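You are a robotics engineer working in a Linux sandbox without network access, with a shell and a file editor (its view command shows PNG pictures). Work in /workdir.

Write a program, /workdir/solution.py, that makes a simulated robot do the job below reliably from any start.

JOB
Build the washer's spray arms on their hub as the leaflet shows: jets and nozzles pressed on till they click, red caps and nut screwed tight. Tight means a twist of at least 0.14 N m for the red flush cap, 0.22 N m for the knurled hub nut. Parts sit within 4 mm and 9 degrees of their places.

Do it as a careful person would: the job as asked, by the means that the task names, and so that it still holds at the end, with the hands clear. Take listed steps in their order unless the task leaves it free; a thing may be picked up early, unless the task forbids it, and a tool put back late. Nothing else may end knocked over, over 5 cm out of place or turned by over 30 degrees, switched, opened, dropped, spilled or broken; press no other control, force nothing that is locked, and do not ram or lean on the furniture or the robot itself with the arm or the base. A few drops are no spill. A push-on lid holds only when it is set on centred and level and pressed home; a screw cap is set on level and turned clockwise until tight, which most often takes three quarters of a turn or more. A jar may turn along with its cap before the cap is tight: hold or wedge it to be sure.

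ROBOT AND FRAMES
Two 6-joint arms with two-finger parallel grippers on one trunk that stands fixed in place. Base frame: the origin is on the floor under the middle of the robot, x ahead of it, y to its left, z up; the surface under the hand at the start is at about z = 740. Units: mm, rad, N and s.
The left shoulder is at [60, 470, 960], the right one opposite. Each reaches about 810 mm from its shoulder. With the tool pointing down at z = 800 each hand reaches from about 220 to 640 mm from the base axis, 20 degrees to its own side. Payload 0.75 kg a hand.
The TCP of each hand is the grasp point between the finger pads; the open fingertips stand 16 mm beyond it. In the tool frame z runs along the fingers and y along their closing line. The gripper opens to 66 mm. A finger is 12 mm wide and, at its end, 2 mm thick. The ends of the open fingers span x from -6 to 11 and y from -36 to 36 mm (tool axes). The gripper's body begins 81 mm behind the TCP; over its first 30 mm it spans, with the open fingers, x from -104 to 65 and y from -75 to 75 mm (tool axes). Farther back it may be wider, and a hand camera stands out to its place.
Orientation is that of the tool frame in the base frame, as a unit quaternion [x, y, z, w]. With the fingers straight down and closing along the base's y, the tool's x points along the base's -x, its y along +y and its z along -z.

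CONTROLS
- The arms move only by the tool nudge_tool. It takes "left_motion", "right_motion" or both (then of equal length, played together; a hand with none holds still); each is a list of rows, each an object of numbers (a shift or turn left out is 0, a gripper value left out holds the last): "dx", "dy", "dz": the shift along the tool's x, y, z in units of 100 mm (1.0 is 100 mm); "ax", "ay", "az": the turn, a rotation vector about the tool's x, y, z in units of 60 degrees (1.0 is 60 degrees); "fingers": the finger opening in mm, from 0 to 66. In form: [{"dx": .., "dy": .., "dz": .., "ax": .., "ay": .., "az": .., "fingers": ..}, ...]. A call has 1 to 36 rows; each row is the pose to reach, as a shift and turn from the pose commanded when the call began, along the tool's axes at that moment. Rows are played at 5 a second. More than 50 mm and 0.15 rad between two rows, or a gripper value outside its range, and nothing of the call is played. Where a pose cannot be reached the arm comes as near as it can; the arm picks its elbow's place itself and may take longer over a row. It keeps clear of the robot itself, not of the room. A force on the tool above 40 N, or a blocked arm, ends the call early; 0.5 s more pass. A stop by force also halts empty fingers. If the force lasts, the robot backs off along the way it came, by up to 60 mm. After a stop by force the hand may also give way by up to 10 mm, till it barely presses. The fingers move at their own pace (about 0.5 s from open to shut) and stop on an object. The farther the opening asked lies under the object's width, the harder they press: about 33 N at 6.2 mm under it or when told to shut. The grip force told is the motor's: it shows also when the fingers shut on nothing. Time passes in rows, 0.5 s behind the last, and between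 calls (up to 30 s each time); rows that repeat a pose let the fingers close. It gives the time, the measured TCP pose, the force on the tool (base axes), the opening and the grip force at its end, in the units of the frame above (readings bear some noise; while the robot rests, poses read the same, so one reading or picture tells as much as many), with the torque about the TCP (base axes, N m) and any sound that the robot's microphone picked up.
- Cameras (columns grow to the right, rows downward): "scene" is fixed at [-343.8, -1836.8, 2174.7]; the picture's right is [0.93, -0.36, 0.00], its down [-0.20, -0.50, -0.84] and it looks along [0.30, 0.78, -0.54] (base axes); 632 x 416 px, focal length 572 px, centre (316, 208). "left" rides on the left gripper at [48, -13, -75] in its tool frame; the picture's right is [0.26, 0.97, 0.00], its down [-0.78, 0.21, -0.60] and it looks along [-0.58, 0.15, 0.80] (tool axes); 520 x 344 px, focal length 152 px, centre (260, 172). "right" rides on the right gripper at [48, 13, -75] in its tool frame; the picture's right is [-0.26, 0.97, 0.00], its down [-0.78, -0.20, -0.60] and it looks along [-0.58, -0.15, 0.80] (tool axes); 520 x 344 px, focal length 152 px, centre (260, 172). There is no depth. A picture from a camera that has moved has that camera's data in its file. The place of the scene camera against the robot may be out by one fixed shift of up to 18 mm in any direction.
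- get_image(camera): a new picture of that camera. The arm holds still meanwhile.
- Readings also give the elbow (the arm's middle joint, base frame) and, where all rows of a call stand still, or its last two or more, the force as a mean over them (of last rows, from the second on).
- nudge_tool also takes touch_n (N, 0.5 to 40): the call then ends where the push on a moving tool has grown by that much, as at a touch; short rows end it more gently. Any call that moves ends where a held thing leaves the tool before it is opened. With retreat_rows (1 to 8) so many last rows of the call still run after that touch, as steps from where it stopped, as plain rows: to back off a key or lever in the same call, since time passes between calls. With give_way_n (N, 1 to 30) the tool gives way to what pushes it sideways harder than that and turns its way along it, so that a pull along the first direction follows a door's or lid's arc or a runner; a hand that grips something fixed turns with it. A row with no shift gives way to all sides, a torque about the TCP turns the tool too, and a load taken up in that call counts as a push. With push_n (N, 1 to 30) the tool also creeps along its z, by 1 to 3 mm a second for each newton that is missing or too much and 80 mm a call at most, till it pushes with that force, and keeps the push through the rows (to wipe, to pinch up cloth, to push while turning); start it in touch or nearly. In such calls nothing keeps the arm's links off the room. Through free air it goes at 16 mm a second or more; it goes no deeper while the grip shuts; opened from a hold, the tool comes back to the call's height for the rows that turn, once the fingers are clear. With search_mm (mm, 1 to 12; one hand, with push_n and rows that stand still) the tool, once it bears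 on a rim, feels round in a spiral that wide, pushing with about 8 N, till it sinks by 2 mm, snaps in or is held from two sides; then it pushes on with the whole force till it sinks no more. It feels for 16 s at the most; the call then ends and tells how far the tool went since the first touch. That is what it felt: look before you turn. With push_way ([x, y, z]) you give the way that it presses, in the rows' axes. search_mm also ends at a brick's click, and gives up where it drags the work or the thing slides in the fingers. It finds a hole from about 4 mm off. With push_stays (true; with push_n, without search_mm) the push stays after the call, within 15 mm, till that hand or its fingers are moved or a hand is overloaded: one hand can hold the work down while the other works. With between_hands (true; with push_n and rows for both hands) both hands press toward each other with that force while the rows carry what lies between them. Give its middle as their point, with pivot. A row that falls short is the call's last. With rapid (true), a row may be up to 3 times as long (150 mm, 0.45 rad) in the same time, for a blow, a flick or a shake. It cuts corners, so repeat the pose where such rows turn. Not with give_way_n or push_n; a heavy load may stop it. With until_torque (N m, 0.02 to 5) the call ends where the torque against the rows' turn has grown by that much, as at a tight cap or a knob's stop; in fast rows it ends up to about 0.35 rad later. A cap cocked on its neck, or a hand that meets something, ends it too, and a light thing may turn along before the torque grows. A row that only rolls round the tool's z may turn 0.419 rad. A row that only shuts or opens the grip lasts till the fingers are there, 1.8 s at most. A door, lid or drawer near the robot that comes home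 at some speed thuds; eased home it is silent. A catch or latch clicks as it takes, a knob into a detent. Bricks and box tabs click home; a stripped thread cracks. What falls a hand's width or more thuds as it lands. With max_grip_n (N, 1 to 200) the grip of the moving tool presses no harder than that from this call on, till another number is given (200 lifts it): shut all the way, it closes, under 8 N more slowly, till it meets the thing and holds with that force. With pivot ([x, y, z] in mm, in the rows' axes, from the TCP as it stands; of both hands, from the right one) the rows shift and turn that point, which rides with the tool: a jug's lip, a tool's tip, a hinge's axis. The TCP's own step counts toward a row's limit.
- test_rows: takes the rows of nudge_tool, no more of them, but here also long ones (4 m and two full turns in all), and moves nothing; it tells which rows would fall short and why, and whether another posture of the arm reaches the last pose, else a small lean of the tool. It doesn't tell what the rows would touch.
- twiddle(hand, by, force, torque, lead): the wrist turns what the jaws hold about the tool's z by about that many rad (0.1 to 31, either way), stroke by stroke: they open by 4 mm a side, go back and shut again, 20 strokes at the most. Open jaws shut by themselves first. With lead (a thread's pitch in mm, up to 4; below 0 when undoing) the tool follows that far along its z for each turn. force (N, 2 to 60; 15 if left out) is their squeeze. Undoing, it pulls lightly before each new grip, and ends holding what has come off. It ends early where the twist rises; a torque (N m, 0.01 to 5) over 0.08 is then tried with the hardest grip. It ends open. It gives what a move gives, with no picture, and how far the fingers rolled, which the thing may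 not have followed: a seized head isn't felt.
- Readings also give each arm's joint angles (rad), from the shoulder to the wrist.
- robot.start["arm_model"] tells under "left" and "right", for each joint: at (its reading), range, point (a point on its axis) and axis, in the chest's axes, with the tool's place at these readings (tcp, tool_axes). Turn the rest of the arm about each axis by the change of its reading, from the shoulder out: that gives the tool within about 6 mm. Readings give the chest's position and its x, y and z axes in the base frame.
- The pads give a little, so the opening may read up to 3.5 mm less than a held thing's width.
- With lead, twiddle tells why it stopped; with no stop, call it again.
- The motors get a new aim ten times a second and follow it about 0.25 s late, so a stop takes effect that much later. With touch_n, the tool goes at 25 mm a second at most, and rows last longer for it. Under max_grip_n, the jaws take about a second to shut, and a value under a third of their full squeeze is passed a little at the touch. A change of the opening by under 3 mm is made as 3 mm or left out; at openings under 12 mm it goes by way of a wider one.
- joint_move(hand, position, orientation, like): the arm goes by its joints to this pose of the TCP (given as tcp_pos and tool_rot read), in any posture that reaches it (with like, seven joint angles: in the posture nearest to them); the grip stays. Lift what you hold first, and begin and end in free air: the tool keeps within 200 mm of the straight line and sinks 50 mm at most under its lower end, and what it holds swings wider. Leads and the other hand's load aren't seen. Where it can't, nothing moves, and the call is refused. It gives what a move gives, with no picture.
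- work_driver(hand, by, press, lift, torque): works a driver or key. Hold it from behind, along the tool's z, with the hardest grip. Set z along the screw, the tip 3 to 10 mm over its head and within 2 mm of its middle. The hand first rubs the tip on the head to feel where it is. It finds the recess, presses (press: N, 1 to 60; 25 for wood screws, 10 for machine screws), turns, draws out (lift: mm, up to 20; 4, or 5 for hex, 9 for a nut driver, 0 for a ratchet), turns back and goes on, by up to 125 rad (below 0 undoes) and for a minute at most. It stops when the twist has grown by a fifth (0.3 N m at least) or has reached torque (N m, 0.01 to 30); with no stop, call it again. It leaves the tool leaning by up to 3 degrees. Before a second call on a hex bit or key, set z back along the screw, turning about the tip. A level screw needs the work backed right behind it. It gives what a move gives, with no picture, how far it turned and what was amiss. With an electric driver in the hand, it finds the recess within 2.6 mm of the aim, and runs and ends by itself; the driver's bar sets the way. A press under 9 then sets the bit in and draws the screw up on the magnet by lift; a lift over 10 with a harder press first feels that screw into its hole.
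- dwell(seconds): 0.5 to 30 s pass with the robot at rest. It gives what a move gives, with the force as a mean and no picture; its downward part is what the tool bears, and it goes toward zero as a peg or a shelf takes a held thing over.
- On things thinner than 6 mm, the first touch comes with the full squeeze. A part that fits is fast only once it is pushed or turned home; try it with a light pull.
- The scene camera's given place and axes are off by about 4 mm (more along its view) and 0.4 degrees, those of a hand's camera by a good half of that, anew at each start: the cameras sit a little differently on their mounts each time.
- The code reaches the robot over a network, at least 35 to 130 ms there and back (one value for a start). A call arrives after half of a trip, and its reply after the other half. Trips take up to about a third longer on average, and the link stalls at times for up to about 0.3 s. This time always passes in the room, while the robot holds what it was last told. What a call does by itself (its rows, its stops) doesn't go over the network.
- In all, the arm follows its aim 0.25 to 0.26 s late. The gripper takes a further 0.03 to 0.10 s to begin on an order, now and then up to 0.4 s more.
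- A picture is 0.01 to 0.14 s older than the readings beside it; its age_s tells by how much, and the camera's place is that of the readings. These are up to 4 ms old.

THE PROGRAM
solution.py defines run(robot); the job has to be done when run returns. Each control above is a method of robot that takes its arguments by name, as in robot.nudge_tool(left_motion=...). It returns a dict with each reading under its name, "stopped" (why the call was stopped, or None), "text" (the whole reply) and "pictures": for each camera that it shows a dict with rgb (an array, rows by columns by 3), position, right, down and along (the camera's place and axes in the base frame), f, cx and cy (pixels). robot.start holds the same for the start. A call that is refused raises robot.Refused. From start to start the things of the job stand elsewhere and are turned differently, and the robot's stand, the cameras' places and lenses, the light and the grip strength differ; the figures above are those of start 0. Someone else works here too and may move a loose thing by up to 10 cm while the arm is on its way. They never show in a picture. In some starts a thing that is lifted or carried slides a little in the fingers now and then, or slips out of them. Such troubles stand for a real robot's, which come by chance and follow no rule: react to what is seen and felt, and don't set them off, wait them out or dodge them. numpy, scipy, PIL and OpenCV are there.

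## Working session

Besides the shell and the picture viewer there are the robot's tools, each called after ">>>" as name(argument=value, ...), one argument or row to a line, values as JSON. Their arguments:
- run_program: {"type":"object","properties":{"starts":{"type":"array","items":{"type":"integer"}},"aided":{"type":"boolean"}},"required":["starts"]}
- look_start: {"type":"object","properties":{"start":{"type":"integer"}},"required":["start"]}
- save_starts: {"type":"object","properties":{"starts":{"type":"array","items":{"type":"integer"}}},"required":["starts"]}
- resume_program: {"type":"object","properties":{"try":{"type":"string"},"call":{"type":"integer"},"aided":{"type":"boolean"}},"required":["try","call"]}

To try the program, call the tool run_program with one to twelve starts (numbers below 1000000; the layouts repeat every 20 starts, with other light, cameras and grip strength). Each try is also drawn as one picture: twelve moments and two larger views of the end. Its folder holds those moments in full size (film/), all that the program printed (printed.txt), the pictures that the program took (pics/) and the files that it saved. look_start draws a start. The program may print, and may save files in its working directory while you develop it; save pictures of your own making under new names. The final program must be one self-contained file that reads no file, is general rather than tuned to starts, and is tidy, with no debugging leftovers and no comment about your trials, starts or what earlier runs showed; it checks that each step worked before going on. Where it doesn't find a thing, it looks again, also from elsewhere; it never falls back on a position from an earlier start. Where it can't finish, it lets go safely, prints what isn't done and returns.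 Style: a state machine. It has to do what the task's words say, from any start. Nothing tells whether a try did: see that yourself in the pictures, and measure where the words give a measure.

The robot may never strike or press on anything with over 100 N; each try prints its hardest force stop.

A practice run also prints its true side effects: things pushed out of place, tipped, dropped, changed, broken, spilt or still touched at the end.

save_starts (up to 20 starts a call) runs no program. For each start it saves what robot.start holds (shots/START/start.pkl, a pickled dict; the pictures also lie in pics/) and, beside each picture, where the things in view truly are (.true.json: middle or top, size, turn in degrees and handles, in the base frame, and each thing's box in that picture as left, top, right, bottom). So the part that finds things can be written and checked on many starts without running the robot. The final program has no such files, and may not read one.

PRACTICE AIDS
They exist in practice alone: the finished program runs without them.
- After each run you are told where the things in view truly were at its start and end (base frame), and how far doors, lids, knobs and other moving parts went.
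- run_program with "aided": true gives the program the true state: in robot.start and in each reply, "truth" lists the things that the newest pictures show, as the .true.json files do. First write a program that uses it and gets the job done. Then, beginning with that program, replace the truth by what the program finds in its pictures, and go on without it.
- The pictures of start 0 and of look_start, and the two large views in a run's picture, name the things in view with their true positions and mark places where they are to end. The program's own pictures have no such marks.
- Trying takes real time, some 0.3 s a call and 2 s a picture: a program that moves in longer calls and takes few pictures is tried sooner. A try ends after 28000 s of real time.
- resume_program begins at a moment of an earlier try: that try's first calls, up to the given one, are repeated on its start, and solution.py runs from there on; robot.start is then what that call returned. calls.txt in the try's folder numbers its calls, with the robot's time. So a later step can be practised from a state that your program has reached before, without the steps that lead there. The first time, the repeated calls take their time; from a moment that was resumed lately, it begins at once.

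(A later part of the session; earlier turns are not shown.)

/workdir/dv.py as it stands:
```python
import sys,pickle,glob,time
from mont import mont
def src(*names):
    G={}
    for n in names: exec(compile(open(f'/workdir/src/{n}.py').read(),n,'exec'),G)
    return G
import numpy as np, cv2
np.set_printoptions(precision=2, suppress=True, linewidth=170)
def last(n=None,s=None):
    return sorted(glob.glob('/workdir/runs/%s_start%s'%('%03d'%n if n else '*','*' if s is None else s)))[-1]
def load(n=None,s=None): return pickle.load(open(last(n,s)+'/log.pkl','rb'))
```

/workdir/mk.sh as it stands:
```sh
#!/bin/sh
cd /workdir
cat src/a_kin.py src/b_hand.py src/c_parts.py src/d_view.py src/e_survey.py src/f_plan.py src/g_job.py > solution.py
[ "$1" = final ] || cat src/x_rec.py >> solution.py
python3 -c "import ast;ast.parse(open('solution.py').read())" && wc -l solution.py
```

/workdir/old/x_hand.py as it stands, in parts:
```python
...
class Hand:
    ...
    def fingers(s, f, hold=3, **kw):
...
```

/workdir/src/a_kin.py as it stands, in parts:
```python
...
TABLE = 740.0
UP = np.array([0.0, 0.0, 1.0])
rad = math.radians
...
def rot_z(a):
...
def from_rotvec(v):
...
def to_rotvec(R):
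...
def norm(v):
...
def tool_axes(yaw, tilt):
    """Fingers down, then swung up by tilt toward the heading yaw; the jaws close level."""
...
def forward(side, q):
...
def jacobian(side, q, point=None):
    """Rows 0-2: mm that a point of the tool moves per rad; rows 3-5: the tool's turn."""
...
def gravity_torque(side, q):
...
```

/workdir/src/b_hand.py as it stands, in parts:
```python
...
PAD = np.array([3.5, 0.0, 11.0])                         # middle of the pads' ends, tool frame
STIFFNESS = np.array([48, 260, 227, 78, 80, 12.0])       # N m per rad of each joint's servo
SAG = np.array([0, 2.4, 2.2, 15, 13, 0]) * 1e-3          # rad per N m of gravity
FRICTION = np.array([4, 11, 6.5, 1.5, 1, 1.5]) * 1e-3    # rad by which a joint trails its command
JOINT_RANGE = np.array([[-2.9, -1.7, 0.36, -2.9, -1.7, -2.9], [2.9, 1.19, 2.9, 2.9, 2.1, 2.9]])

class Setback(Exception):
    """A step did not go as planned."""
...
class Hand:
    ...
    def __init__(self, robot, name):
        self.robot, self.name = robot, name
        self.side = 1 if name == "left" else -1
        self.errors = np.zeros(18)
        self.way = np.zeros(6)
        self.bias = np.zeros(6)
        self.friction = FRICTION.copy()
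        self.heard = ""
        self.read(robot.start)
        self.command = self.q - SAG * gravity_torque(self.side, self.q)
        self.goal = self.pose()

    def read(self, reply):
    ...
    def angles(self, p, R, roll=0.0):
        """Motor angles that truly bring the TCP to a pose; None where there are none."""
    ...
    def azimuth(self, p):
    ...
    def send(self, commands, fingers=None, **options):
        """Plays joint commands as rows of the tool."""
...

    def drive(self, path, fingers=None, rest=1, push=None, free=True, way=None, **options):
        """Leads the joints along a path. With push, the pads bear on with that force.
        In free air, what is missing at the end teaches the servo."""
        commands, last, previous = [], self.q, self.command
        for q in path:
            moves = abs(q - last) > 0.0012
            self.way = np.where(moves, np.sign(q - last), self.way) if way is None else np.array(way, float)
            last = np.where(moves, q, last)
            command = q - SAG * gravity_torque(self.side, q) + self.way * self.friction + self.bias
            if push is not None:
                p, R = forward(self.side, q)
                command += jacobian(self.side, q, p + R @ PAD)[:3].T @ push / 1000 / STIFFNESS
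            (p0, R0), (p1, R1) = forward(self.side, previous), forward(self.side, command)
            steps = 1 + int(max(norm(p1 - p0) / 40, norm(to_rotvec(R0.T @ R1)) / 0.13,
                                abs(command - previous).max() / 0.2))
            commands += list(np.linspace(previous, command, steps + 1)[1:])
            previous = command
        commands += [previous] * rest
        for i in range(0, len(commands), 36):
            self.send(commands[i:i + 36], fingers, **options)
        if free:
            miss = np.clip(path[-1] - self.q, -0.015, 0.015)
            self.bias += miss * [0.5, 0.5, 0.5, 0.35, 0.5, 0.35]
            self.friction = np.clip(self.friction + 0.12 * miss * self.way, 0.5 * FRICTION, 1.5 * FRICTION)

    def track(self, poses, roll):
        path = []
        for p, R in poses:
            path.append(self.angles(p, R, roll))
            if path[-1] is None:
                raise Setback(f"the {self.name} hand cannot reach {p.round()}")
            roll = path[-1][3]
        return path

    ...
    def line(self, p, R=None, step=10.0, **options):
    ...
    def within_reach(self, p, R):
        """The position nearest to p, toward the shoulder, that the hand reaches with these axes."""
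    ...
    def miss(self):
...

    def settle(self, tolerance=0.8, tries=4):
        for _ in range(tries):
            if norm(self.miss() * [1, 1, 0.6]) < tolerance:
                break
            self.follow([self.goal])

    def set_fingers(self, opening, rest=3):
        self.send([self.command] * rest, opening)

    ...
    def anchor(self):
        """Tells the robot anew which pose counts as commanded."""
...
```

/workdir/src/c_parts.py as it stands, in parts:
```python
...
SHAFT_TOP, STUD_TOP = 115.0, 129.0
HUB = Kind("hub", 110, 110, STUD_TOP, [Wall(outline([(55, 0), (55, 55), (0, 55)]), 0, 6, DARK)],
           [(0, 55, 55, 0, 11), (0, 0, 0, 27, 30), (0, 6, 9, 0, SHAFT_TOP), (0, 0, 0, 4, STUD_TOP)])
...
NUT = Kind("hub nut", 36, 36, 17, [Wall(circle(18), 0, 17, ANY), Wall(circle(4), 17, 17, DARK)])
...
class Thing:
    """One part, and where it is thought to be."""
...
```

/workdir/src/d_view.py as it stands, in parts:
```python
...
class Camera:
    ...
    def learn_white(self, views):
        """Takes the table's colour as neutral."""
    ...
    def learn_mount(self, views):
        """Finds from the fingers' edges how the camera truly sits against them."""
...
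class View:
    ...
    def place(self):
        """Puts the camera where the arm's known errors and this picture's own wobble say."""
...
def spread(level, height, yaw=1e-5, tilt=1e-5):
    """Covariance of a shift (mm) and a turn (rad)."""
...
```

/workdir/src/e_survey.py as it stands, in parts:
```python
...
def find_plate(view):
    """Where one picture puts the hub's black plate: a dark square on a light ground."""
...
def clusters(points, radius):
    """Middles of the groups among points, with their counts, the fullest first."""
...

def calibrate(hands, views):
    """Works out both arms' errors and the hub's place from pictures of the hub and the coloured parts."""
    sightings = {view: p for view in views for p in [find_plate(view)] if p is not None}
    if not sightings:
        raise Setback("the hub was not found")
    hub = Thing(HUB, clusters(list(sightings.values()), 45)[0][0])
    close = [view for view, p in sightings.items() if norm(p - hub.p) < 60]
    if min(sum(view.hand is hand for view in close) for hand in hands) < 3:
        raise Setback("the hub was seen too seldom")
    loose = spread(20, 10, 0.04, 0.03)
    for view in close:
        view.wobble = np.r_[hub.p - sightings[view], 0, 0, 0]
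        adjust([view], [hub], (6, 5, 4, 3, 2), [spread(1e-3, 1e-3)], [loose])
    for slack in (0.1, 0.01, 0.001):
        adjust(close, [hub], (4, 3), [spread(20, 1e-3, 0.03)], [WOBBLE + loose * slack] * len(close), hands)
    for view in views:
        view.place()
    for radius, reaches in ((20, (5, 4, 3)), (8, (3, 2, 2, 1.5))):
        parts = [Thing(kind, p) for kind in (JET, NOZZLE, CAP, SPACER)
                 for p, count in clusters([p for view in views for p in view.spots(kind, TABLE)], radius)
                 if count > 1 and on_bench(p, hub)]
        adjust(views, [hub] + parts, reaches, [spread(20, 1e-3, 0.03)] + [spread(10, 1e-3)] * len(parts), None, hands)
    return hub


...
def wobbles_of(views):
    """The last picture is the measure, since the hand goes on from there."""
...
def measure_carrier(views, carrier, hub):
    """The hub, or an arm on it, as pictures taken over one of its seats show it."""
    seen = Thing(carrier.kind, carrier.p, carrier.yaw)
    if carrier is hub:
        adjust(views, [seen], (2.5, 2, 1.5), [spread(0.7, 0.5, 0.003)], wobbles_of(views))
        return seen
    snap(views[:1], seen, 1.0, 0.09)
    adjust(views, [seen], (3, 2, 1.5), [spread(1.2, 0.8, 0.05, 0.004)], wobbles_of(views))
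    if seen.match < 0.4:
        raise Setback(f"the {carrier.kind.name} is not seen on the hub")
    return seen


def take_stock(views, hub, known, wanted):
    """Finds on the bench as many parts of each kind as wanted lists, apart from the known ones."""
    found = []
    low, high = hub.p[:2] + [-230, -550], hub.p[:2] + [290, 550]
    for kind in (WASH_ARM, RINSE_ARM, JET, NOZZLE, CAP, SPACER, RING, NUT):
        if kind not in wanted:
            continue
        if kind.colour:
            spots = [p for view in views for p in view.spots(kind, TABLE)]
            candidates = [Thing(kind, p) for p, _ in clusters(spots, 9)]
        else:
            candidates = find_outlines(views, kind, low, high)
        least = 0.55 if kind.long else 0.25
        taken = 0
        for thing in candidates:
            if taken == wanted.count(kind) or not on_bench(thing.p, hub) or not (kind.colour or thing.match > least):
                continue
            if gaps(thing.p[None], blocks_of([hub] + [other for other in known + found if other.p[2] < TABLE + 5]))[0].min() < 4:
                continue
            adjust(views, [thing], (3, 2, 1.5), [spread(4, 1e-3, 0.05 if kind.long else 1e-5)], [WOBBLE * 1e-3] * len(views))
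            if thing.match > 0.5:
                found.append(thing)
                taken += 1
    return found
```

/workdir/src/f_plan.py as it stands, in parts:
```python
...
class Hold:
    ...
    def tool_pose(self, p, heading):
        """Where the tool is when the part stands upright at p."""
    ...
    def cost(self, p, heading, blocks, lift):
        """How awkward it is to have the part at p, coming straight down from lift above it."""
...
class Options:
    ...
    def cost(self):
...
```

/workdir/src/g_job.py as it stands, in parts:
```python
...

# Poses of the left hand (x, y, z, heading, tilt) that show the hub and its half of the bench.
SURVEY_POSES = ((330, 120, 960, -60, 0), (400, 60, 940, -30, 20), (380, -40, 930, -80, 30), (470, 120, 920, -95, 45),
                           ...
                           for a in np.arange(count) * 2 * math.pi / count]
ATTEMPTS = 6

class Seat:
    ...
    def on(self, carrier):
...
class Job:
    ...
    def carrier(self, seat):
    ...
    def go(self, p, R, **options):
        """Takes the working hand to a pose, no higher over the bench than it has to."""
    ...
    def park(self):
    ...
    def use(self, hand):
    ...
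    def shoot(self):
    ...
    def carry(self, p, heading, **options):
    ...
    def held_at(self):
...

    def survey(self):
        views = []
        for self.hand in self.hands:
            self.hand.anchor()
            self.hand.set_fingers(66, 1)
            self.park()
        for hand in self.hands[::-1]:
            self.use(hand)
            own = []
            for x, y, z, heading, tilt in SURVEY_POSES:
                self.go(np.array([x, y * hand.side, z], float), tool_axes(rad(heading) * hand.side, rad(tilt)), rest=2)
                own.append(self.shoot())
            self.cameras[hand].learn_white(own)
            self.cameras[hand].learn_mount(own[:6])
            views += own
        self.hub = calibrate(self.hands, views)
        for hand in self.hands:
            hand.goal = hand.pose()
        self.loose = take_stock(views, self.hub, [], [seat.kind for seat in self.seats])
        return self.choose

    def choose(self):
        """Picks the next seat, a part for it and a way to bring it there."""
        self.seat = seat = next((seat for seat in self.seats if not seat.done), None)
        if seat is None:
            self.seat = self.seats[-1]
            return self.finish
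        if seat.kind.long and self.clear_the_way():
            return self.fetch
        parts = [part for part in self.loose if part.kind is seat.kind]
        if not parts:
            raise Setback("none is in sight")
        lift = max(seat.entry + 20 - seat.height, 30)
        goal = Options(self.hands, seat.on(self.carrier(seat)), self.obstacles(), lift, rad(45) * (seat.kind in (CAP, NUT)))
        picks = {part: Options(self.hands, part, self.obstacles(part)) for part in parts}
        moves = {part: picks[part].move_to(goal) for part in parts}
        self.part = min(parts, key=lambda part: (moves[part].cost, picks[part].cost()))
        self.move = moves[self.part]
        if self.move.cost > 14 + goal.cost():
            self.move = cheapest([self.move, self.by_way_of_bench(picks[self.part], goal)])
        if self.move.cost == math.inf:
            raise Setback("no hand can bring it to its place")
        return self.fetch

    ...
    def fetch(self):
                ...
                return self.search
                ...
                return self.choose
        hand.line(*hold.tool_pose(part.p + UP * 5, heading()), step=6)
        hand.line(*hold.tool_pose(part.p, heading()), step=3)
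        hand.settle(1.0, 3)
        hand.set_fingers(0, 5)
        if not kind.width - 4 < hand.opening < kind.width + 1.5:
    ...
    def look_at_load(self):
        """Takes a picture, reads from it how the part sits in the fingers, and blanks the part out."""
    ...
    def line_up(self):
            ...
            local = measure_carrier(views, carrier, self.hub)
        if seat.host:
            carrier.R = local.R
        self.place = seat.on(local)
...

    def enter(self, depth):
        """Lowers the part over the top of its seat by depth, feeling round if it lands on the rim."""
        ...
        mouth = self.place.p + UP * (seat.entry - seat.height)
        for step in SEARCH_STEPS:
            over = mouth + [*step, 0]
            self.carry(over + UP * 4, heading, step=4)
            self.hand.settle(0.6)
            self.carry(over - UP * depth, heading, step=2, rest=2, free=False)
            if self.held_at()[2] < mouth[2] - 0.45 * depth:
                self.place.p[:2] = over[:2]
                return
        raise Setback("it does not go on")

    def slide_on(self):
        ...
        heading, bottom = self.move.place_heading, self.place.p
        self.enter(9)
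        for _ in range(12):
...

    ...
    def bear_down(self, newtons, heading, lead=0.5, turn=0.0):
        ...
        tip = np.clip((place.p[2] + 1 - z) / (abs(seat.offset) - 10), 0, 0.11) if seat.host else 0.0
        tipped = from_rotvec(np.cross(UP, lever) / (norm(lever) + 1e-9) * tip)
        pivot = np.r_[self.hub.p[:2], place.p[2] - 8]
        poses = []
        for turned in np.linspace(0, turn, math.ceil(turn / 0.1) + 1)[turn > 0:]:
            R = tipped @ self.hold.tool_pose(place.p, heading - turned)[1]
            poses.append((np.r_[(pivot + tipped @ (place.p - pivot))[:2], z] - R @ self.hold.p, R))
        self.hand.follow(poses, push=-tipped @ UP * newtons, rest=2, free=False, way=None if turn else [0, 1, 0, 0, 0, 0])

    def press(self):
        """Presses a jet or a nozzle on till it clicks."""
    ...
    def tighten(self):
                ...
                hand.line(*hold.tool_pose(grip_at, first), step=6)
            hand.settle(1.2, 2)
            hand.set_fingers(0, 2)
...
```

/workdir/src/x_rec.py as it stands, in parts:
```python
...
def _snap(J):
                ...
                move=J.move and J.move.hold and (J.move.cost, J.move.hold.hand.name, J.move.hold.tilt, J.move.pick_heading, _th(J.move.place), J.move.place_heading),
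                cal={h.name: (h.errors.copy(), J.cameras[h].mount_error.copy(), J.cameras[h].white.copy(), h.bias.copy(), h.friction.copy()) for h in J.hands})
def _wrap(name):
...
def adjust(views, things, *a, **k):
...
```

View /workdir/v/a.png

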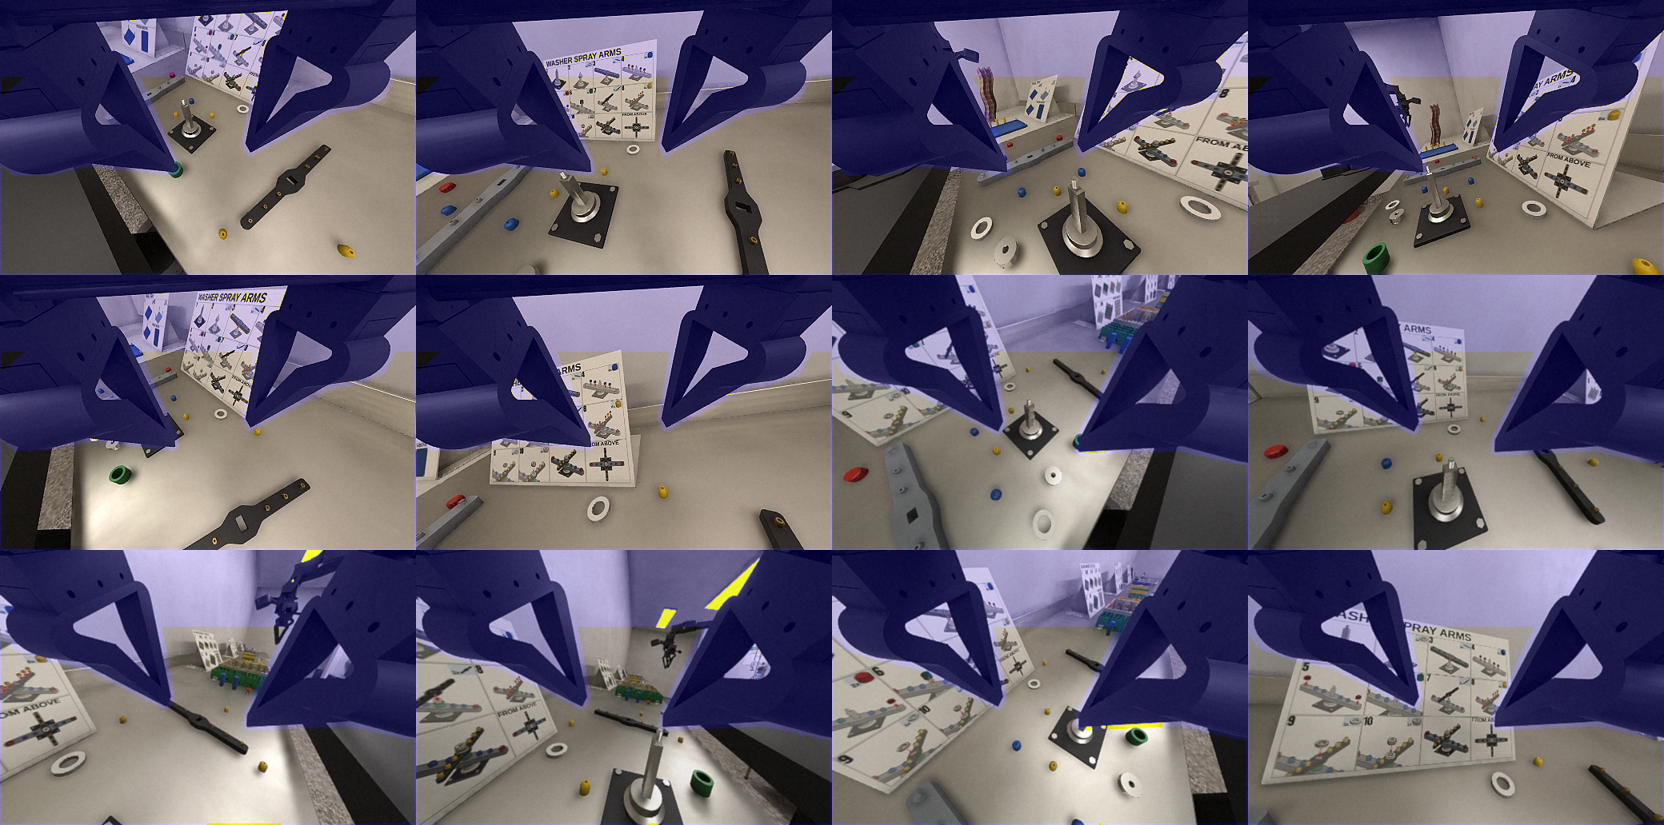

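```bash
cd /workdir && python3 - <<'EOF'
s=open('src/b_hand.py').read()
s=s.replace("""        self.bias = np.zeros(6)
        self.friction = FRICTION.copy()
""","""        self.forth, self.back = FRICTION.copy(), -FRICTION
""")
old=s[s.index("    def drive("):s.index("    def track(")]
new='''    def drive(self, path, fingers=None, rest=1, push=None, free=True, way=None, **options):
        """Leads the joints along a path, each ahead by what it trails in the way it goes. With push,
        the pads bear on with that force. In free air, what is missing at the end corrects that lead."""
        commands, last, previous, turned_at = [], self.q, self.command, self.q
        for q in path:
            moves = abs(q - last) > 0.0025
            now = np.where(moves, np.sign(q - last), self.way) if way is None else np.array(way, float)
            turned_at = np.where(now != self.way, last, turned_at)
            self.way, last = now, np.where(moves, q, last)
            lead = (self.forth * (1 + now) + self.back * (1 - now)) / 2
            command = q - SAG * gravity_torque(self.side, q) + lead
            if push is not None:
                p, R = forward(self.side, q)
                command += jacobian(self.side, q, p + R @ PAD)[:3].T @ push / 1000 / STIFFNESS
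            (p0, R0), (p1, R1) = forward(self.side, previous), forward(self.side, command)
            steps = 1 + int(max(norm(p1 - p0) / 40, norm(to_rotvec(R0.T @ R1)) / 0.13,
                                abs(command - previous).max() / 0.2))
            commands += list(np.linspace(previous, command, steps + 1)[1:])
            previous = command
        commands += [previous] * rest
        for i in range(0, len(commands), 36):
            self.send(commands[i:i + 36], fingers, **options)
        if free:
            lesson = np.clip(path[-1] - self.q, -0.012, 0.012) * LEARNING * (abs(path[-1] - turned_at) > 0.007)
            self.forth = np.clip(self.forth + lesson * (self.way > 0), FRICTION - 0.012, FRICTION + 0.012)
            self.back = np.clip(self.back + lesson * (self.way < 0), -FRICTION - 0.012, 0.012 - FRICTION)

'''
s=s.replace(old,new)
old=s[s.index("    def settle("):s.index("    def set_fingers(")]
new='''    def come_down(self, p, R, run_up=8.0, **options):
        """Reaches a pose from run_up above it, with every joint under way."""
        above, q = self.track([(self.within_reach(p + UP * run_up, R), R), (p, R)], self.q[3])
        start = np.where(abs(above - q) > 0.008, above, q - 0.008 * np.where(self.way < 0, -1, 1))
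        self.goal = p, R
        self.drive([start, *np.linspace(start, q, 2 + int(run_up / 4))], **options)

    def settle(self, tolerance, tries=3):
        for _ in range(tries):
            if norm(self.miss() * [1, 1, 0.5]) < tolerance:
                break
            self.come_down(*self.goal)

'''
s=s.replace(old,new)
s=s.replace("JOINT_RANGE =","LEARNING = np.array([0.6, 0.6, 0.5, 0.4, 0.35, 0.4])     # share of a joint's miss that is corrected\nJOINT_RANGE =",1)
open('src/b_hand.py','w').write(s)

s=open('src/x_rec.py').read()
s=s.replace("h.bias.copy(), h.friction.copy()","h.forth.copy(), h.back.copy()")
open('src/x_rec.py','w').write(s)

s=open('src/e_survey.py').read()
old=s[s.index("def calibrate("):s.index("    loose = spread(20, 10")]
new='''def find_hub(views):
    """The hub's rough place, and where each picture that shows it puts it."""
    sightings = {view: p for view in views for p in [find_plate(view)] if p is not None}
    if not sightings:
        raise Setback("the hub was not found")
    hub = Thing(HUB, clusters(list(sightings.values()), 45)[0][0])
    return hub, {view: p for view, p in sightings.items() if norm(p - hub.p) < 60}


def calibrate(hands, views):
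    """Works out both arms' errors and the hub's place from pictures of the hub and the coloured parts."""
    hub, sightings = find_hub(views)
    close = list(sightings)
    if min(sum(view.hand is hand for view in close) for hand in hands) < 3:
        raise Setback("the hub was seen too seldom")
'''
s=s.replace(old,new)
s=s.replace("adjust(views, [seen], (2.5, 2, 1.5), [spread(0.7, 0.5, 0.003)], wobbles_of(views))","adjust(views, [seen], (3, 2, 1.5), [spread(1.5, 0.8, 0.005)], wobbles_of(views))")
s=s.replace("""            if thing.match > 0.5:
                found.append(thing)""","""            if thing.match > (0.42 if kind is NUT else 0.5):
                found.append(thing)""")
open('src/e_survey.py','w').write(s)

s=open('src/g_job.py').read()
old=s[s.index("# Poses of the left hand"):s.index("ATTEMPTS = 6")]
new='''# Poses of the left hand (x, y, z, heading, tilt) that show its half of the bench, and swings and tilts that show the hub.
BENCH_POSES = ((330, 120, 960, -60, 0), (400, 60, 940, -30, 20), (380, -40, 930, -80, 30), (470, 160, 960, -70, 5),
               (560, 110, 930, -25, 35), (430, 180, 920, 5, 45), (570, 300, 950, -60, 10), (620, 450, 940, 10, 15),
               (450, 360, 960, 40, 0), (450, 560, 960, -10, -10), (310, 480, 960, 30, -5), (300, 280, 950, -20, -15))
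HUB_POSES = ((0, 15), (-40, 35), (0, 50), (50, 35), (30, 10))
SEARCH_STEPS = [(0, 0)] + [(r * math.cos(a), r * math.sin(a)) for r, count in ((2.0, 6), (3.8, 10))
                           for a in np.arange(count) * 2 * math.pi / count]
'''
s=s.replace(old,new)
old=s[s.index("    def survey("):s.index("        self.hub = calibrate(")]
new='''    def look_from(self, hand, poses):
        self.use(hand)
        views = []
        for p, R in poses:
            self.go(p, R, fingers=66, rest=2)
            views.append(self.shoot())
        return views

    def pose_to_see(self, hand, p, swing, tilt, distance):
        """A pose from which the hand's camera has a place in plain view, short of the fingers."""
        heading = hand.azimuth(p) + rad(swing)
        R = tool_axes(heading, rad(tilt))
        tcp = p - distance * tool_axes(heading, rad(tilt + 8))[:, 2] - R @ self.cameras[hand].mount
        return np.r_[tcp[:2], max(tcp[2], TABLE + STUD_TOP + 45)], R

    def survey(self):
        """Looks the bench over with both hands, calibrates them and lists the parts."""
        views = []
        for self.hand in self.hands:
            self.hand.anchor()
            self.park()
        for hand in self.hands[::-1]:
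            own = self.look_from(hand, [(np.array([x, y * hand.side, z], float), tool_axes(rad(heading) * hand.side, rad(tilt)))
                                        for x, y, z, heading, tilt in BENCH_POSES])
            self.cameras[hand].learn_white(own)
            self.cameras[hand].learn_mount(own[:6])
            views += own
        middle = find_hub(views)[0].p
        for hand in self.hands:
            views += self.look_from(hand, [self.pose_to_see(hand, middle, swing * hand.side, tilt, 270) for swing, tilt in HUB_POSES])
'''
s=s.replace(old,new)
s=s.replace("if self.move.cost > 14 + goal.cost():","if self.move.cost > 5 + goal.cost():")
s=s.replace("""        hand.line(*hold.tool_pose(part.p + UP * 5, heading()), step=6)
        hand.line(*hold.tool_pose(part.p, heading()), step=3)
        hand.settle(1.0, 3)
""","""        hand.line(*hold.tool_pose(part.p + UP * 5, heading()), step=6)
        hand.line(*hold.tool_pose(part.p, heading()), step=3)
        hand.settle(1.6)
""")
old=s[s.index("        views = []\n        for height in (42, 14):"):s.index("        if seat.host:\n            carrier.R = local.R")]
new='''        aside = rot_z(heading) @ [0, 55 * hand.side, 0] if seat.kind.long else np.zeros(3)
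        views = []
        for offset in (aside + UP * (top + (28 if seat.kind.long else 42)), UP * (top + 14)):
            p, R = self.hold.tool_pose(seat.on(local).p + offset, heading)
            self.go(p, R, rest=2) if not views else hand.line(hand.within_reach(p, R), R, rest=2)
            views.append(self.look_at_load())
            local = measure_carrier(views, carrier, self.hub)
'''
s=s.replace(old,new)
old=s[s.index("        for step in SEARCH_STEPS:"):s.index("        raise Setback(\"it does not go on\")")]
new='''        self.carry(mouth + UP * 4, heading, step=6)
        self.hand.settle(1.3)
        for step in SEARCH_STEPS:
            p, R = self.hold.tool_pose(mouth + [*step, -depth], heading)
            if any(step):
                self.hand.come_down(p, R, depth + 6, rest=2, free=False)
            else:
                self.hand.line(p, R, step=3, rest=2, free=False)
            if self.held_at()[2] < mouth[2] - 0.55 * depth:
                self.place.p[:2] = self.held_at()[:2]
                return
'''
s=s.replace(old,new)
s=s.replace("self.enter(9)","self.enter(12)")
s=s.replace("""        hand.settle(0.6)
        self.carry(place.p + UP, heading, step=2, free=False)
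        hand.heard = ""
        for newtons in (3, 3, 3, 3, 7, 11, 15, 19, 23, 27):""","""        hand.settle(1.2)
        hand.heard = ""
        self.carry(place.p - UP, heading, step=2, free=False)
        for newtons in (3, 3, 3, 7, 11, 15, 19, 23, 27):""")
s=s.replace("""        tipped = from_rotvec(np.cross(UP, lever) / (norm(lever) + 1e-9) * tip)
        pivot = np.r_[self.hub.p[:2], place.p[2] - 8]
        poses = []
        for turned in np.linspace(0, turn, math.ceil(turn / 0.1) + 1)[turn > 0:]:
            R = tipped @ self.hold.tool_pose(place.p, heading - turned)[1]
            poses.append((np.r_[(pivot + tipped @ (place.p - pivot))[:2], z] - R @ self.hold.p, R))
""","""        tipped = from_rotvec(np.cross(UP, lever) / (norm(lever) + 1e-9) * tip)
        pivot = np.r_[self.hub.p[:2], place.p[2] - 8]
        p = np.r_[(pivot + tipped @ (place.p - pivot))[:2], z]
        turns = np.linspace(0, turn, math.ceil(turn / 0.1) + 1)[turn > 0:]
        for lean in (tipped, np.eye(3)):
            poses = [(p - R @ self.hold.p, R) for turned in turns for R in [lean @ self.hold.tool_pose(p, heading - turned)[1]]]
            if all(self.hand.angles(*pose, self.hand.q[3]) is not None for pose in poses):
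                break
""")
s=s.replace("hand.settle(1.2, 2)","hand.settle(2.5, 1)")
open('src/g_job.py','w').write(s)
EOF
./mk.sh && python3 tplan.py 2 5 8 3
```

```text
1546 solution.py
2 [471. -51.] t 12 max 1.1 rin:L24(5) >jet:R0(4) >noz:L44(7) >cap:L12(4) was:L35(3) jet:L12(2) jet:R0(1) jet:L12(2) >jet:L0(5) jet:R0(1) cap:L0(1)[L0,150] >cap:L0(5) cap:R0(1)[R0,150] spa:L24(2) >noz:R0(4) rin:R50(8) noz:R35(3) noz:R24(2) noz:R24(2) noz:R12(1) noz:R0(1) noz:R12(2) rin:L44(5) nut:R12(2)[R12,100]
5 [470. -50.] t 9 max 1.0 rin:R24(5) was:L35(3) jet:L12(2) jet:R12(1) jet:L12(1) >jet:L0(5) jet:R0(1) cap:L0(1)[L0,150] cap:R0(1)[R0,150] spa:R24(3) >noz:R50(9) rin:R55(6) noz:R35(3) noz:R24(2) noz:R12(2) noz:R0(1) noz:R12(1) noz:R12(2) rin:L35(5) nut:R12(2)[R12,100]
8 [470. -50.] t 10 max 0.9 rin:R24(5) >noz:R0(4) >cap:L0(4) was:L44(4) jet:L12(2) jet:R12(1) jet:L12(1) >jet:L0(5) jet:R0(1) cap:L0(1)[L0,150] >cap:L0(7) cap:R0(1)[R0,150] spa:L50(7) >rin:R44(14) rin:R12(1) noz:R35(3) noz:R24(2) noz:R12(2) noz:R0(1) noz:R0(1) noz:R0(1) rin:R24(3) nut:R12(1)[R12,100]
3 [470.   0.] t 7 max 0.8 rin:L24(5) was:L24(1) jet:L12(2) jet:L24(6) jet:L12(3) >jet:L24(13) jet:R12(1) cap:L0(1)[L0,150] >cap:L35(7) cap:R0(1)[R0,150] spa:R24(1) rin:R35(5) noz:R44(4) noz:R35(3) noz:R24(2) noz:R12(1) noz:R0(1) noz:R0(2) rin:R50(6) nut:R35(4)[L35,100]
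```

>>> run_program(
  starts=[0,1,3,5],
  aided=true,
)

```text
start 0: the program ran to its end; ended at 632 s after 349 calls; force stops 0; side effects: none; picture: runs/027_start0/film.png
truly, at the start (base frame, mm): grey wash arm middle [501.0, 338.0, 756.0], turned 1.0 degrees; black rinse arm middle [430.0, -178.0, 752.0], turned 0.0 degrees; green spacer middle [437.0, -243.0, 753.0], turned -52.0 degrees; white thrust ring middle [555.0, 261.0, 744.0], turned 20.0 degrees; white thrust ring middle [629.0, 213.0, 744.0], turned 131.0 degrees; blue jet middle [385.0, 593.0, 749.0], turned 18.0 degrees; blue jet middle [502.0, 415.0, 749.0], turned 17.0 degrees; blue jet middle [695.0, 466.0, 749.0], turned -66.0 degrees; blue jet middle [390.0, 462.0, 749.0], turned -26.0 degrees; red flush cap middle [331.0, 469.0, 748.0], turned -65.0 degrees; red flush cap middle [604.0, 432.0, 748.0], turned -29.0 degrees; yellow nozzle middle [425.0, -129.0, 748.0], turned 18.0 degrees; yellow nozzle middle [321.0, -24.0, 748.0], turned 177.0 degrees; yellow nozzle middle [548.0, -225.0, 748.0], turned -10.0 degrees; yellow nozzle middle [323.0, 143.0, 748.0], turned 46.0 degrees; yellow nozzle middle [372.0, 148.0, 748.0], turned -154.0 degrees
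truly, at the end (base frame, mm): grey wash arm middle [470.0, 100.0, 795.0], turned -92.0 degrees; black rinse arm middle [430.0, -178.0, 752.0], turned 0.0 degrees; green spacer middle [437.0, -243.0, 753.0], turned -52.0 degrees; white thrust ring middle [555.0, 261.0, 744.0], turned 20.0 degrees; blue jet middle [474.0, 195.0, 812.0], turned -59.0 degrees; red flush cap middle [331.0, 469.0, 748.0], turned -65.0 degrees; red flush cap middle [476.0, 253.0, 811.0], turned -25.0 degrees; yellow nozzle middle [425.0, -129.0, 748.0], turned 18.0 degrees; knurled hub nut middle [412.0, -69.0, 748.0], turned 130.0 degrees; red clip middle [400.0, -515.0, 752.0], turned -90.0 degrees; blue stacking post middle [470.0, -520.0, 775.0], turned -90.0 degrees; green divider middle [465.0, -586.0, 776.0], turned 0.0 degrees; divider stand middle [465.0, -640.0, 753.0], turned -90.0 degrees; blue stacking post middle [540.0, -520.0, 775.0], turned -90.0 degrees
red cap: the left hand was stopped: stopped in row 7 (left hand): the held thing left the tool; the commanded pose is now the 
Not done: red cap, red cap, green spacer, rinse arm, yellow nozzle, yellow nozzle, yellow nozzle, yellow nozzle, yellow nozzle, yellow nozzle, white ring, hub nut

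start 1: the program ran to its end; ended at 655 s after 366 calls; force stops 0; side effects: none; picture: runs/027_start1/film.png
truly, at the start (base frame, mm): grey wash arm middle [437.0, 307.0, 756.0], turned -1.0 degrees; black rinse arm middle [460.0, -231.0, 752.0], turned -14.0 degrees; green spacer middle [306.0, -10.0, 753.0], turned 120.0 degrees; white thrust ring middle [601.0, -19.0, 744.0], turned -166.0 degrees; white thrust ring middle [269.0, 162.0, 744.0], turned 145.0 degrees; blue jet middle [522.0, 157.0, 749.0], turned -106.0 degrees; blue jet middle [365.0, 196.0, 749.0], turned -1.0 degrees; blue jet middle [360.0, 399.0, 749.0], turned -67.0 degrees; blue jet middle [302.0, 429.0, 749.0], turned 138.0 degrees; red flush cap middle [603.0, 376.0, 748.0], turned -114.0 degrees; red flush cap middle [406.0, 506.0, 748.0], turned -67.0 degrees; yellow nozzle middle [285.0, -174.0, 748.0], turned -11.0 degrees; yellow nozzle middle [405.0, -342.0, 748.0], turned 163.0 degrees; yellow nozzle middle [290.0, -429.0, 748.0], turned 55.0 degrees; yellow nozzle middle [437.0, 146.0, 748.0], turned 141.0 degrees; knurled hub nut middle [307.0, 94.0, 748.0], turned -5.0 degrees
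truly, at the end (base frame, mm): grey wash arm middle [420.0, 50.0, 795.0], turned -93.0 degrees; black rinse arm middle [460.0, -231.0, 752.0], turned -14.0 degrees; green spacer middle [306.0, -10.0, 753.0], turned 120.0 degrees; white thrust ring middle [601.0, -19.0, 744.0], turned -166.0 degrees; blue jet middle [424.0, 145.0, 812.0], turned -98.0 degrees; red flush cap middle [603.0, 376.0, 748.0], turned -114.0 degrees; red flush cap middle [427.0, 203.0, 811.0], turned -84.0 degrees; yellow nozzle middle [285.0, -174.0, 748.0], turned -11.0 degrees; yellow nozzle middle [405.0, -342.0, 748.0], turned 163.0 degrees; yellow nozzle middle [290.0, -429.0, 748.0], turned 55.0 degrees; yellow nozzle middle [511.0, 45.0, 748.0], turned -99.0 degrees; knurled hub nut middle [307.0, 94.0, 748.0], turned -5.0 degrees; red clip middle [350.0, -565.0, 752.0], turned -90.0 degrees; blue stacking post middle [420.0, -570.0, 775.0], turned -90.0 degrees; green divider middle [415.0, -636.0, 776.0], turned 0.0 degrees; blue stacking post middle [490.0, -570.0, 775.0], turned -90.0 degrees
red cap: the left hand was stopped: stopped in row 6 (left hand): the held thing left the tool; the commanded pose is now the 
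Not done: red cap, red cap, green spacer, rinse arm, yellow nozzle, yellow nozzle, yellow nozzle, yellow nozzle, yellow nozzle, yellow nozzle, white ring, hub nut

start 3: the program ran to its end; ended at 699 s after 367 calls; force stops 0; side effects: none; picture: runs/027_start3/film.png
truly, at the start (base frame, mm): grey wash arm middle [531.0, 257.0, 756.0], turned -6.0 degrees; black rinse arm middle [456.0, -233.0, 752.0], turned 178.0 degrees; green spacer middle [400.0, -137.0, 753.0], turned -148.0 degrees; white thrust ring middle [659.0, -65.0, 744.0], turned 34.0 degrees; white thrust ring middle [448.0, 141.0, 744.0], turned 172.0 degrees; blue jet middle [611.0, 113.0, 749.0], turned 3.0 degrees; blue jet middle [541.0, 112.0, 749.0], turned 164.0 degrees; blue jet middle [552.0, 54.0, 749.0], turned 141.0 degrees; blue jet middle [412.0, 371.0, 749.0], turned 19.0 degrees; red flush cap middle [609.0, 40.0, 748.0], turned -111.0 degrees; red flush cap middle [322.0, 263.0, 748.0], turned 34.0 degrees; yellow nozzle middle [455.0, -289.0, 748.0], turned -41.0 degrees; yellow nozzle middle [449.0, -334.0, 748.0], turned -159.0 degrees; yellow nozzle middle [641.0, -405.0, 748.0], turned -75.0 degrees; yellow nozzle middle [331.0, -397.0, 748.0], turned 35.0 degrees; yellow nozzle middle [526.0, -166.0, 748.0], turned 116.0 degrees
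truly, at the end (base frame, mm): grey wash arm middle [470.0, 0.0, 795.0], turned -92.0 degrees; black rinse arm middle [456.0, -233.0, 752.0], turned 178.0 degrees; green spacer middle [400.0, -137.0, 753.0], turned -148.0 degrees; white thrust ring middle [659.0, -65.0, 744.0], turned 34.0 degrees; blue jet middle [473.0, 95.0, 812.0], turned 125.0 degrees; blue jet middle [467.0, -95.0, 812.0], turned 60.0 degrees; blue jet middle [472.0, 50.0, 812.0], turned 20.0 degrees; red flush cap middle [609.0, 40.0, 748.0], turned -111.0 degrees; red flush cap middle [476.0, 153.0, 811.0], turned 62.0 degrees; yellow nozzle middle [455.0, -289.0, 748.0], turned -41.0 degrees; yellow nozzle middle [449.0, -334.0, 748.0], turned -159.0 degrees; yellow nozzle middle [641.0, -405.0, 748.0], turned -75.0 degrees; yellow nozzle middle [331.0, -397.0, 748.0], turned 35.0 degrees; knurled hub nut middle [573.0, -45.0, 748.0], turned 75.0 degrees; red clip middle [400.0, -615.0, 752.0], turned -90.0 degrees; blue stacking post middle [470.0, -620.0, 775.0], turned -90.0 degrees
red cap: the left hand was stopped: stopped in row 7 (left hand): the held thing left the tool; the commanded pose is now the 
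Not done: red cap, red cap, green spacer, rinse arm, yellow nozzle, yellow nozzle, yellow nozzle, yellow nozzle, yellow nozzle, yellow nozzle, white ring, hub nut

start 5: the program ran to its end; ended at 377 s after 195 calls; force stops 0; side effects: none; picture: runs/027_start5/film.png
truly, at the start (base frame, mm): grey wash arm middle [490.0, 195.0, 756.0], turned 0.0 degrees; black rinse arm middle [466.0, -279.0, 752.0], turned -1.0 degrees; green spacer middle [573.0, -32.0, 753.0], turned -82.0 degrees; white thrust ring middle [362.0, -36.0, 744.0], turned -151.0 degrees; white thrust ring middle [409.0, 343.0, 744.0], turned 110.0 degrees; blue jet middle [375.0, 76.0, 749.0], turned 155.0 degrees; blue jet middle [331.0, 307.0, 749.0], turned 96.0 degrees; blue jet middle [304.0, 61.0, 749.0], turned -26.0 degrees; red flush cap middle [360.0, 29.0, 748.0], turned -79.0 degrees; red flush cap middle [587.0, 297.0, 748.0], turned -148.0 degrees; yellow nozzle middle [654.0, -52.0, 748.0], turned -88.0 degrees; yellow nozzle middle [514.0, -388.0, 748.0], turned 106.0 degrees; yellow nozzle middle [557.0, -137.0, 748.0], turned -61.0 degrees; yellow nozzle middle [332.0, -341.0, 748.0], turned -55.0 degrees; yellow nozzle middle [614.0, -396.0, 748.0], turned -127.0 degrees; yellow nozzle middle [341.0, -155.0, 748.0], turned -108.0 degrees
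truly, at the end (base frame, mm): grey wash arm middle [470.0, -50.0, 795.0], turned -90.0 degrees; black rinse arm middle [466.0, -279.0, 752.0], turned -1.0 degrees; green spacer middle [573.0, -32.0, 753.0], turned -82.0 degrees; blue jet middle [471.0, -100.0, 813.0], turned 162.0 degrees; blue jet middle [470.0, 0.0, 812.0], turned -17.0 degrees; red flush cap middle [360.0, 29.0, 748.0], turned -79.0 degrees; red flush cap middle [587.0, 297.0, 748.0], turned -148.0 degrees; yellow nozzle middle [514.0, -388.0, 748.0], turned 106.0 degrees; yellow nozzle middle [332.0, -341.0, 748.0], turned -55.0 degrees; yellow nozzle middle [614.0, -396.0, 748.0], turned -127.0 degrees; yellow nozzle middle [341.0, -155.0, 748.0], turned -108.0 degrees; knurled hub nut middle [415.0, -171.0, 748.0], turned 171.0 degrees; red clip middle [400.0, -665.0, 752.0], turned -90.0 degrees; blue stacking post middle [470.0, -670.0, 775.0], turned -90.0 degrees; green divider middle [465.0, -736.0, 776.0], turned 0.0 degrees; blue stacking post middle [540.0, -670.0, 775.0], turned -90.0 degrees
blue jet: it did not click
Not done: blue jet, blue jet, blue jet, red cap, red cap, green spacer, rinse arm, yellow nozzle, yellow nozzle, yellow nozzle, yellow nozzle, yellow nozzle, yellow nozzle, white ring, hub nut
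```

```bash
cd /workdir && python3 tr.py 27 0 | cut -c1-130; python3 tr.py 27 5 172 192 -da | cut -c1-140
```

```text
0 0s >survey  l seat 0
74 156s >fetch  r seat 0 white ring [631.0 215.0 740.0] cost 4.6 left tilt 24 pick -24 place [473.5 101.0 770.0] -42
84 190s >line_up  l seat 0
88 195s >slide_on  l seat 0
103 217s >fetch  l seat 1 wash arm [503.0 339.4 740.0] cost 0.6 left tilt 0 pick 1 place [473.5 101.0 779.0] 270
112 231s >line_up  l seat 1
116 239s >slide_on  l seat 1
127 255s >fetch  l seat 2 blue jet [386.2 593.7 740.0] cost 1.4 left tilt 0 pick 21 place [473.2 151.0 803.0] -68
137 273s >line_up  l seat 2
141 282s >press  l seat 2
154 298s >fetch  l seat 3 blue jet [503.7 416.2 740.0] cost 1.8 left tilt 12 pick -7 place [473.7 51.0 803.0] -90
163 311s >line_up  l seat 3
167 319s >press  l seat 3
184 342s >fetch  l seat 4 blue jet [391.4 462.9 740.0] cost 1.2 left tilt 0 pick -1 place [473.1 196.0 803.0] -34
193 357s >line_up  l seat 4
197 363s >press  l seat 4
210 379s >fetch  l seat 5 blue jet [696.5 468.4 740.0] cost 1.9 left tilt 24 pick -0 place [473.8 6.0 803.0] -48
221 396s >line_up  l seat 5
225 403s >press  l seat 5
240 423s >fetch  l seat 6 red cap [605.5 433.7 740.0] cost 1.4 left tilt 0 pick -4 place [472.9 253.0 803.0] 2
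251 441s >line_up  l seat 6
255 446s >start_thread  l seat 6
262 457s >tighten  l seat 6
345 623s !bear_down Setback('the left hand was stopped: stopped in row 7 (left hand): the held thing left the tool; the commanded 
345 623s !tighten Setback('the left hand was stopped: stopped in row 7 (left hand): the held thing left the tool; the commanded po
345 623s >recover  l seat 6
345 623s >finish  l seat 6
   172 drive r at [372.5 78.4 763.4] miss [0.3 1.7 2.1] [0.5 -0.5 0.1] F [-2 -3 1] T [-0.11 0.00 0.10] op 35.0  
   173 drive r at [371.3 76.5 758.5] miss [-0.9 -0.2 -2.8] [-0.3 0.3 -0.2] F [-6 -11 3] T [0.00 -0.07 0.05] op 35.0  
   175 drive r at [373.1 76.7 761.5] miss [0.5 0.5 3.0] [-0.1 0.1 -0.0] F [-7 -12 1] T [0.05 -0.09 0.03] op 17.8  
   176 drive r at [371.6 74.1 766.5] miss [-1.0 -2.1 -7.1] [-0.6 0.3 0.1] F [7 12 -4] T [0.08 0.00 -0.03] op 17.8  
176 347s >line_up  r seat 3
   177 drive r at [469.6 -101.7 851.8] miss [1.6 -2.6 -2.2] [-0.1 -0.2 0.3] F [0 1 2] T [-0.12 0.03 -0.05] op 17.3  
   178 adj blue jet [470.3 -102.6 852.8] moved [0.3 -0.0 1.6] [0.1 0.1 -0.0] m 0.95
   178 hold [4.1 -0.2 16.1] [0.0 -168.0 0.2]
   178 adj wash arm [467.1 -49.9 779.2] moved [0.2 0.2 0.2] [-0.0 -0.0 -0.3] m 0.81
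   179 drive r at [467.6 -101.2 826.0] miss [1.8 -1.4 -0.3] [0.0 -0.0 0.3] F [1 -0 2] T [-0.06 0.07 0.06] op 17.3  
   180 adj blue jet [468.1 -101.9 825.0] moved [-0.1 0.2 -0.4] [0.2 -0.2 -0.0] m 1.00
   180 hold [4.1 -0.0 16.5] [0.0 -168.3 0.2]
   180 adj wash arm [467.1 -49.9 779.1] moved [0.2 0.1 0.1] [-0.1 -0.1 -0.3] m 0.82
180 352s >press  r seat 3
   181 drive r at [465.4 -100.1 815.7] miss [-0.2 -0.3 -0.5] [-0.1 0.2 -0.2] F [0 -1 3] T [-0.06 0.11 0.07] op 17.3  
   182 drive r at [466.0 -99.2 804.6] miss [0.2 0.6 2.4] [0.2 -0.2 0.3] F [1 1 2] T [-0.10 0.09 -0.10] op 17.3  
   183 drive r at [466.9 -99.4 802.4] miss [1.2 0.9 -0.2] [-0.3 -0.3 -0.3] F [4 3 8] T [-0.14 0.12 -0.03] op 17.3 push 3 
   184 drive r at [467.2 -99.2 802.5] miss [1.4 1.2 2.1] [0.0 -0.4 -0.1] F [2 1 9] T [-0.14 -0.05 -0.01] op 17.3 push 3 
   185 drive r at [467.2 -99.2 802.5] miss [1.4 1.1 2.0] [0.2 -0.4 -0.2] F [2 1 9] T [-0.20 0.06 0.00] op 17.3 push 3 
   186 drive r at [466.4 -99.4 802.2] miss [0.7 0.8 0.2] [0.2 -0.3 0.2] F [-2 -2 8] T [-0.03 -0.11 0.04] op 17.3 push 7 
   187 drive r at [466.5 -99.4 801.8] miss [0.8 0.9 0.2] [-0.1 -0.1 0.0] F [1 -1 14] T [-0.10 -0.13 -0.01] op 17.3 push 11 
   188 drive r at [466.7 -99.3 801.7] miss [1.0 1.1 0.3] [-0.3 -0.1 0.0] F [2 -0 17] T [-0.17 -0.07 -0.01] op 17.3 push 15 
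   189 drive r at [466.7 -99.4 801.5] miss [0.9 1.0 0.4] [-0.3 -0.4 -0.1] F [4 2 21] T [-0.26 0.10 0.03] op 17.3 push 19 
   190 drive r at [466.8 -99.3 801.4] miss [1.0 1.1 0.4] [-0.3 -0.4 0.2] F [6 2 25] T [-0.32 0.07 -0.05] op 17.3 push 23 
   191 drive r at [466.7 -99.4 801.2] miss [1.0 1.0 0.3] [-0.1 -0.1 0.1] F [6 2 28] T [-0.41 0.04 -0.02] op 17.3 push 27 
191 366s !press Setback('it did not click')
191 366s >recover  r seat 3
191 366s >finish  r seat 3
   192 drive r at [467.1 -99.1 803.2] miss [0.4 0.3 2.0] [-0.1 -0.1 0.1] F [-3 -3 2] T [0.10 -0.01 0.00] op 17.3  
```

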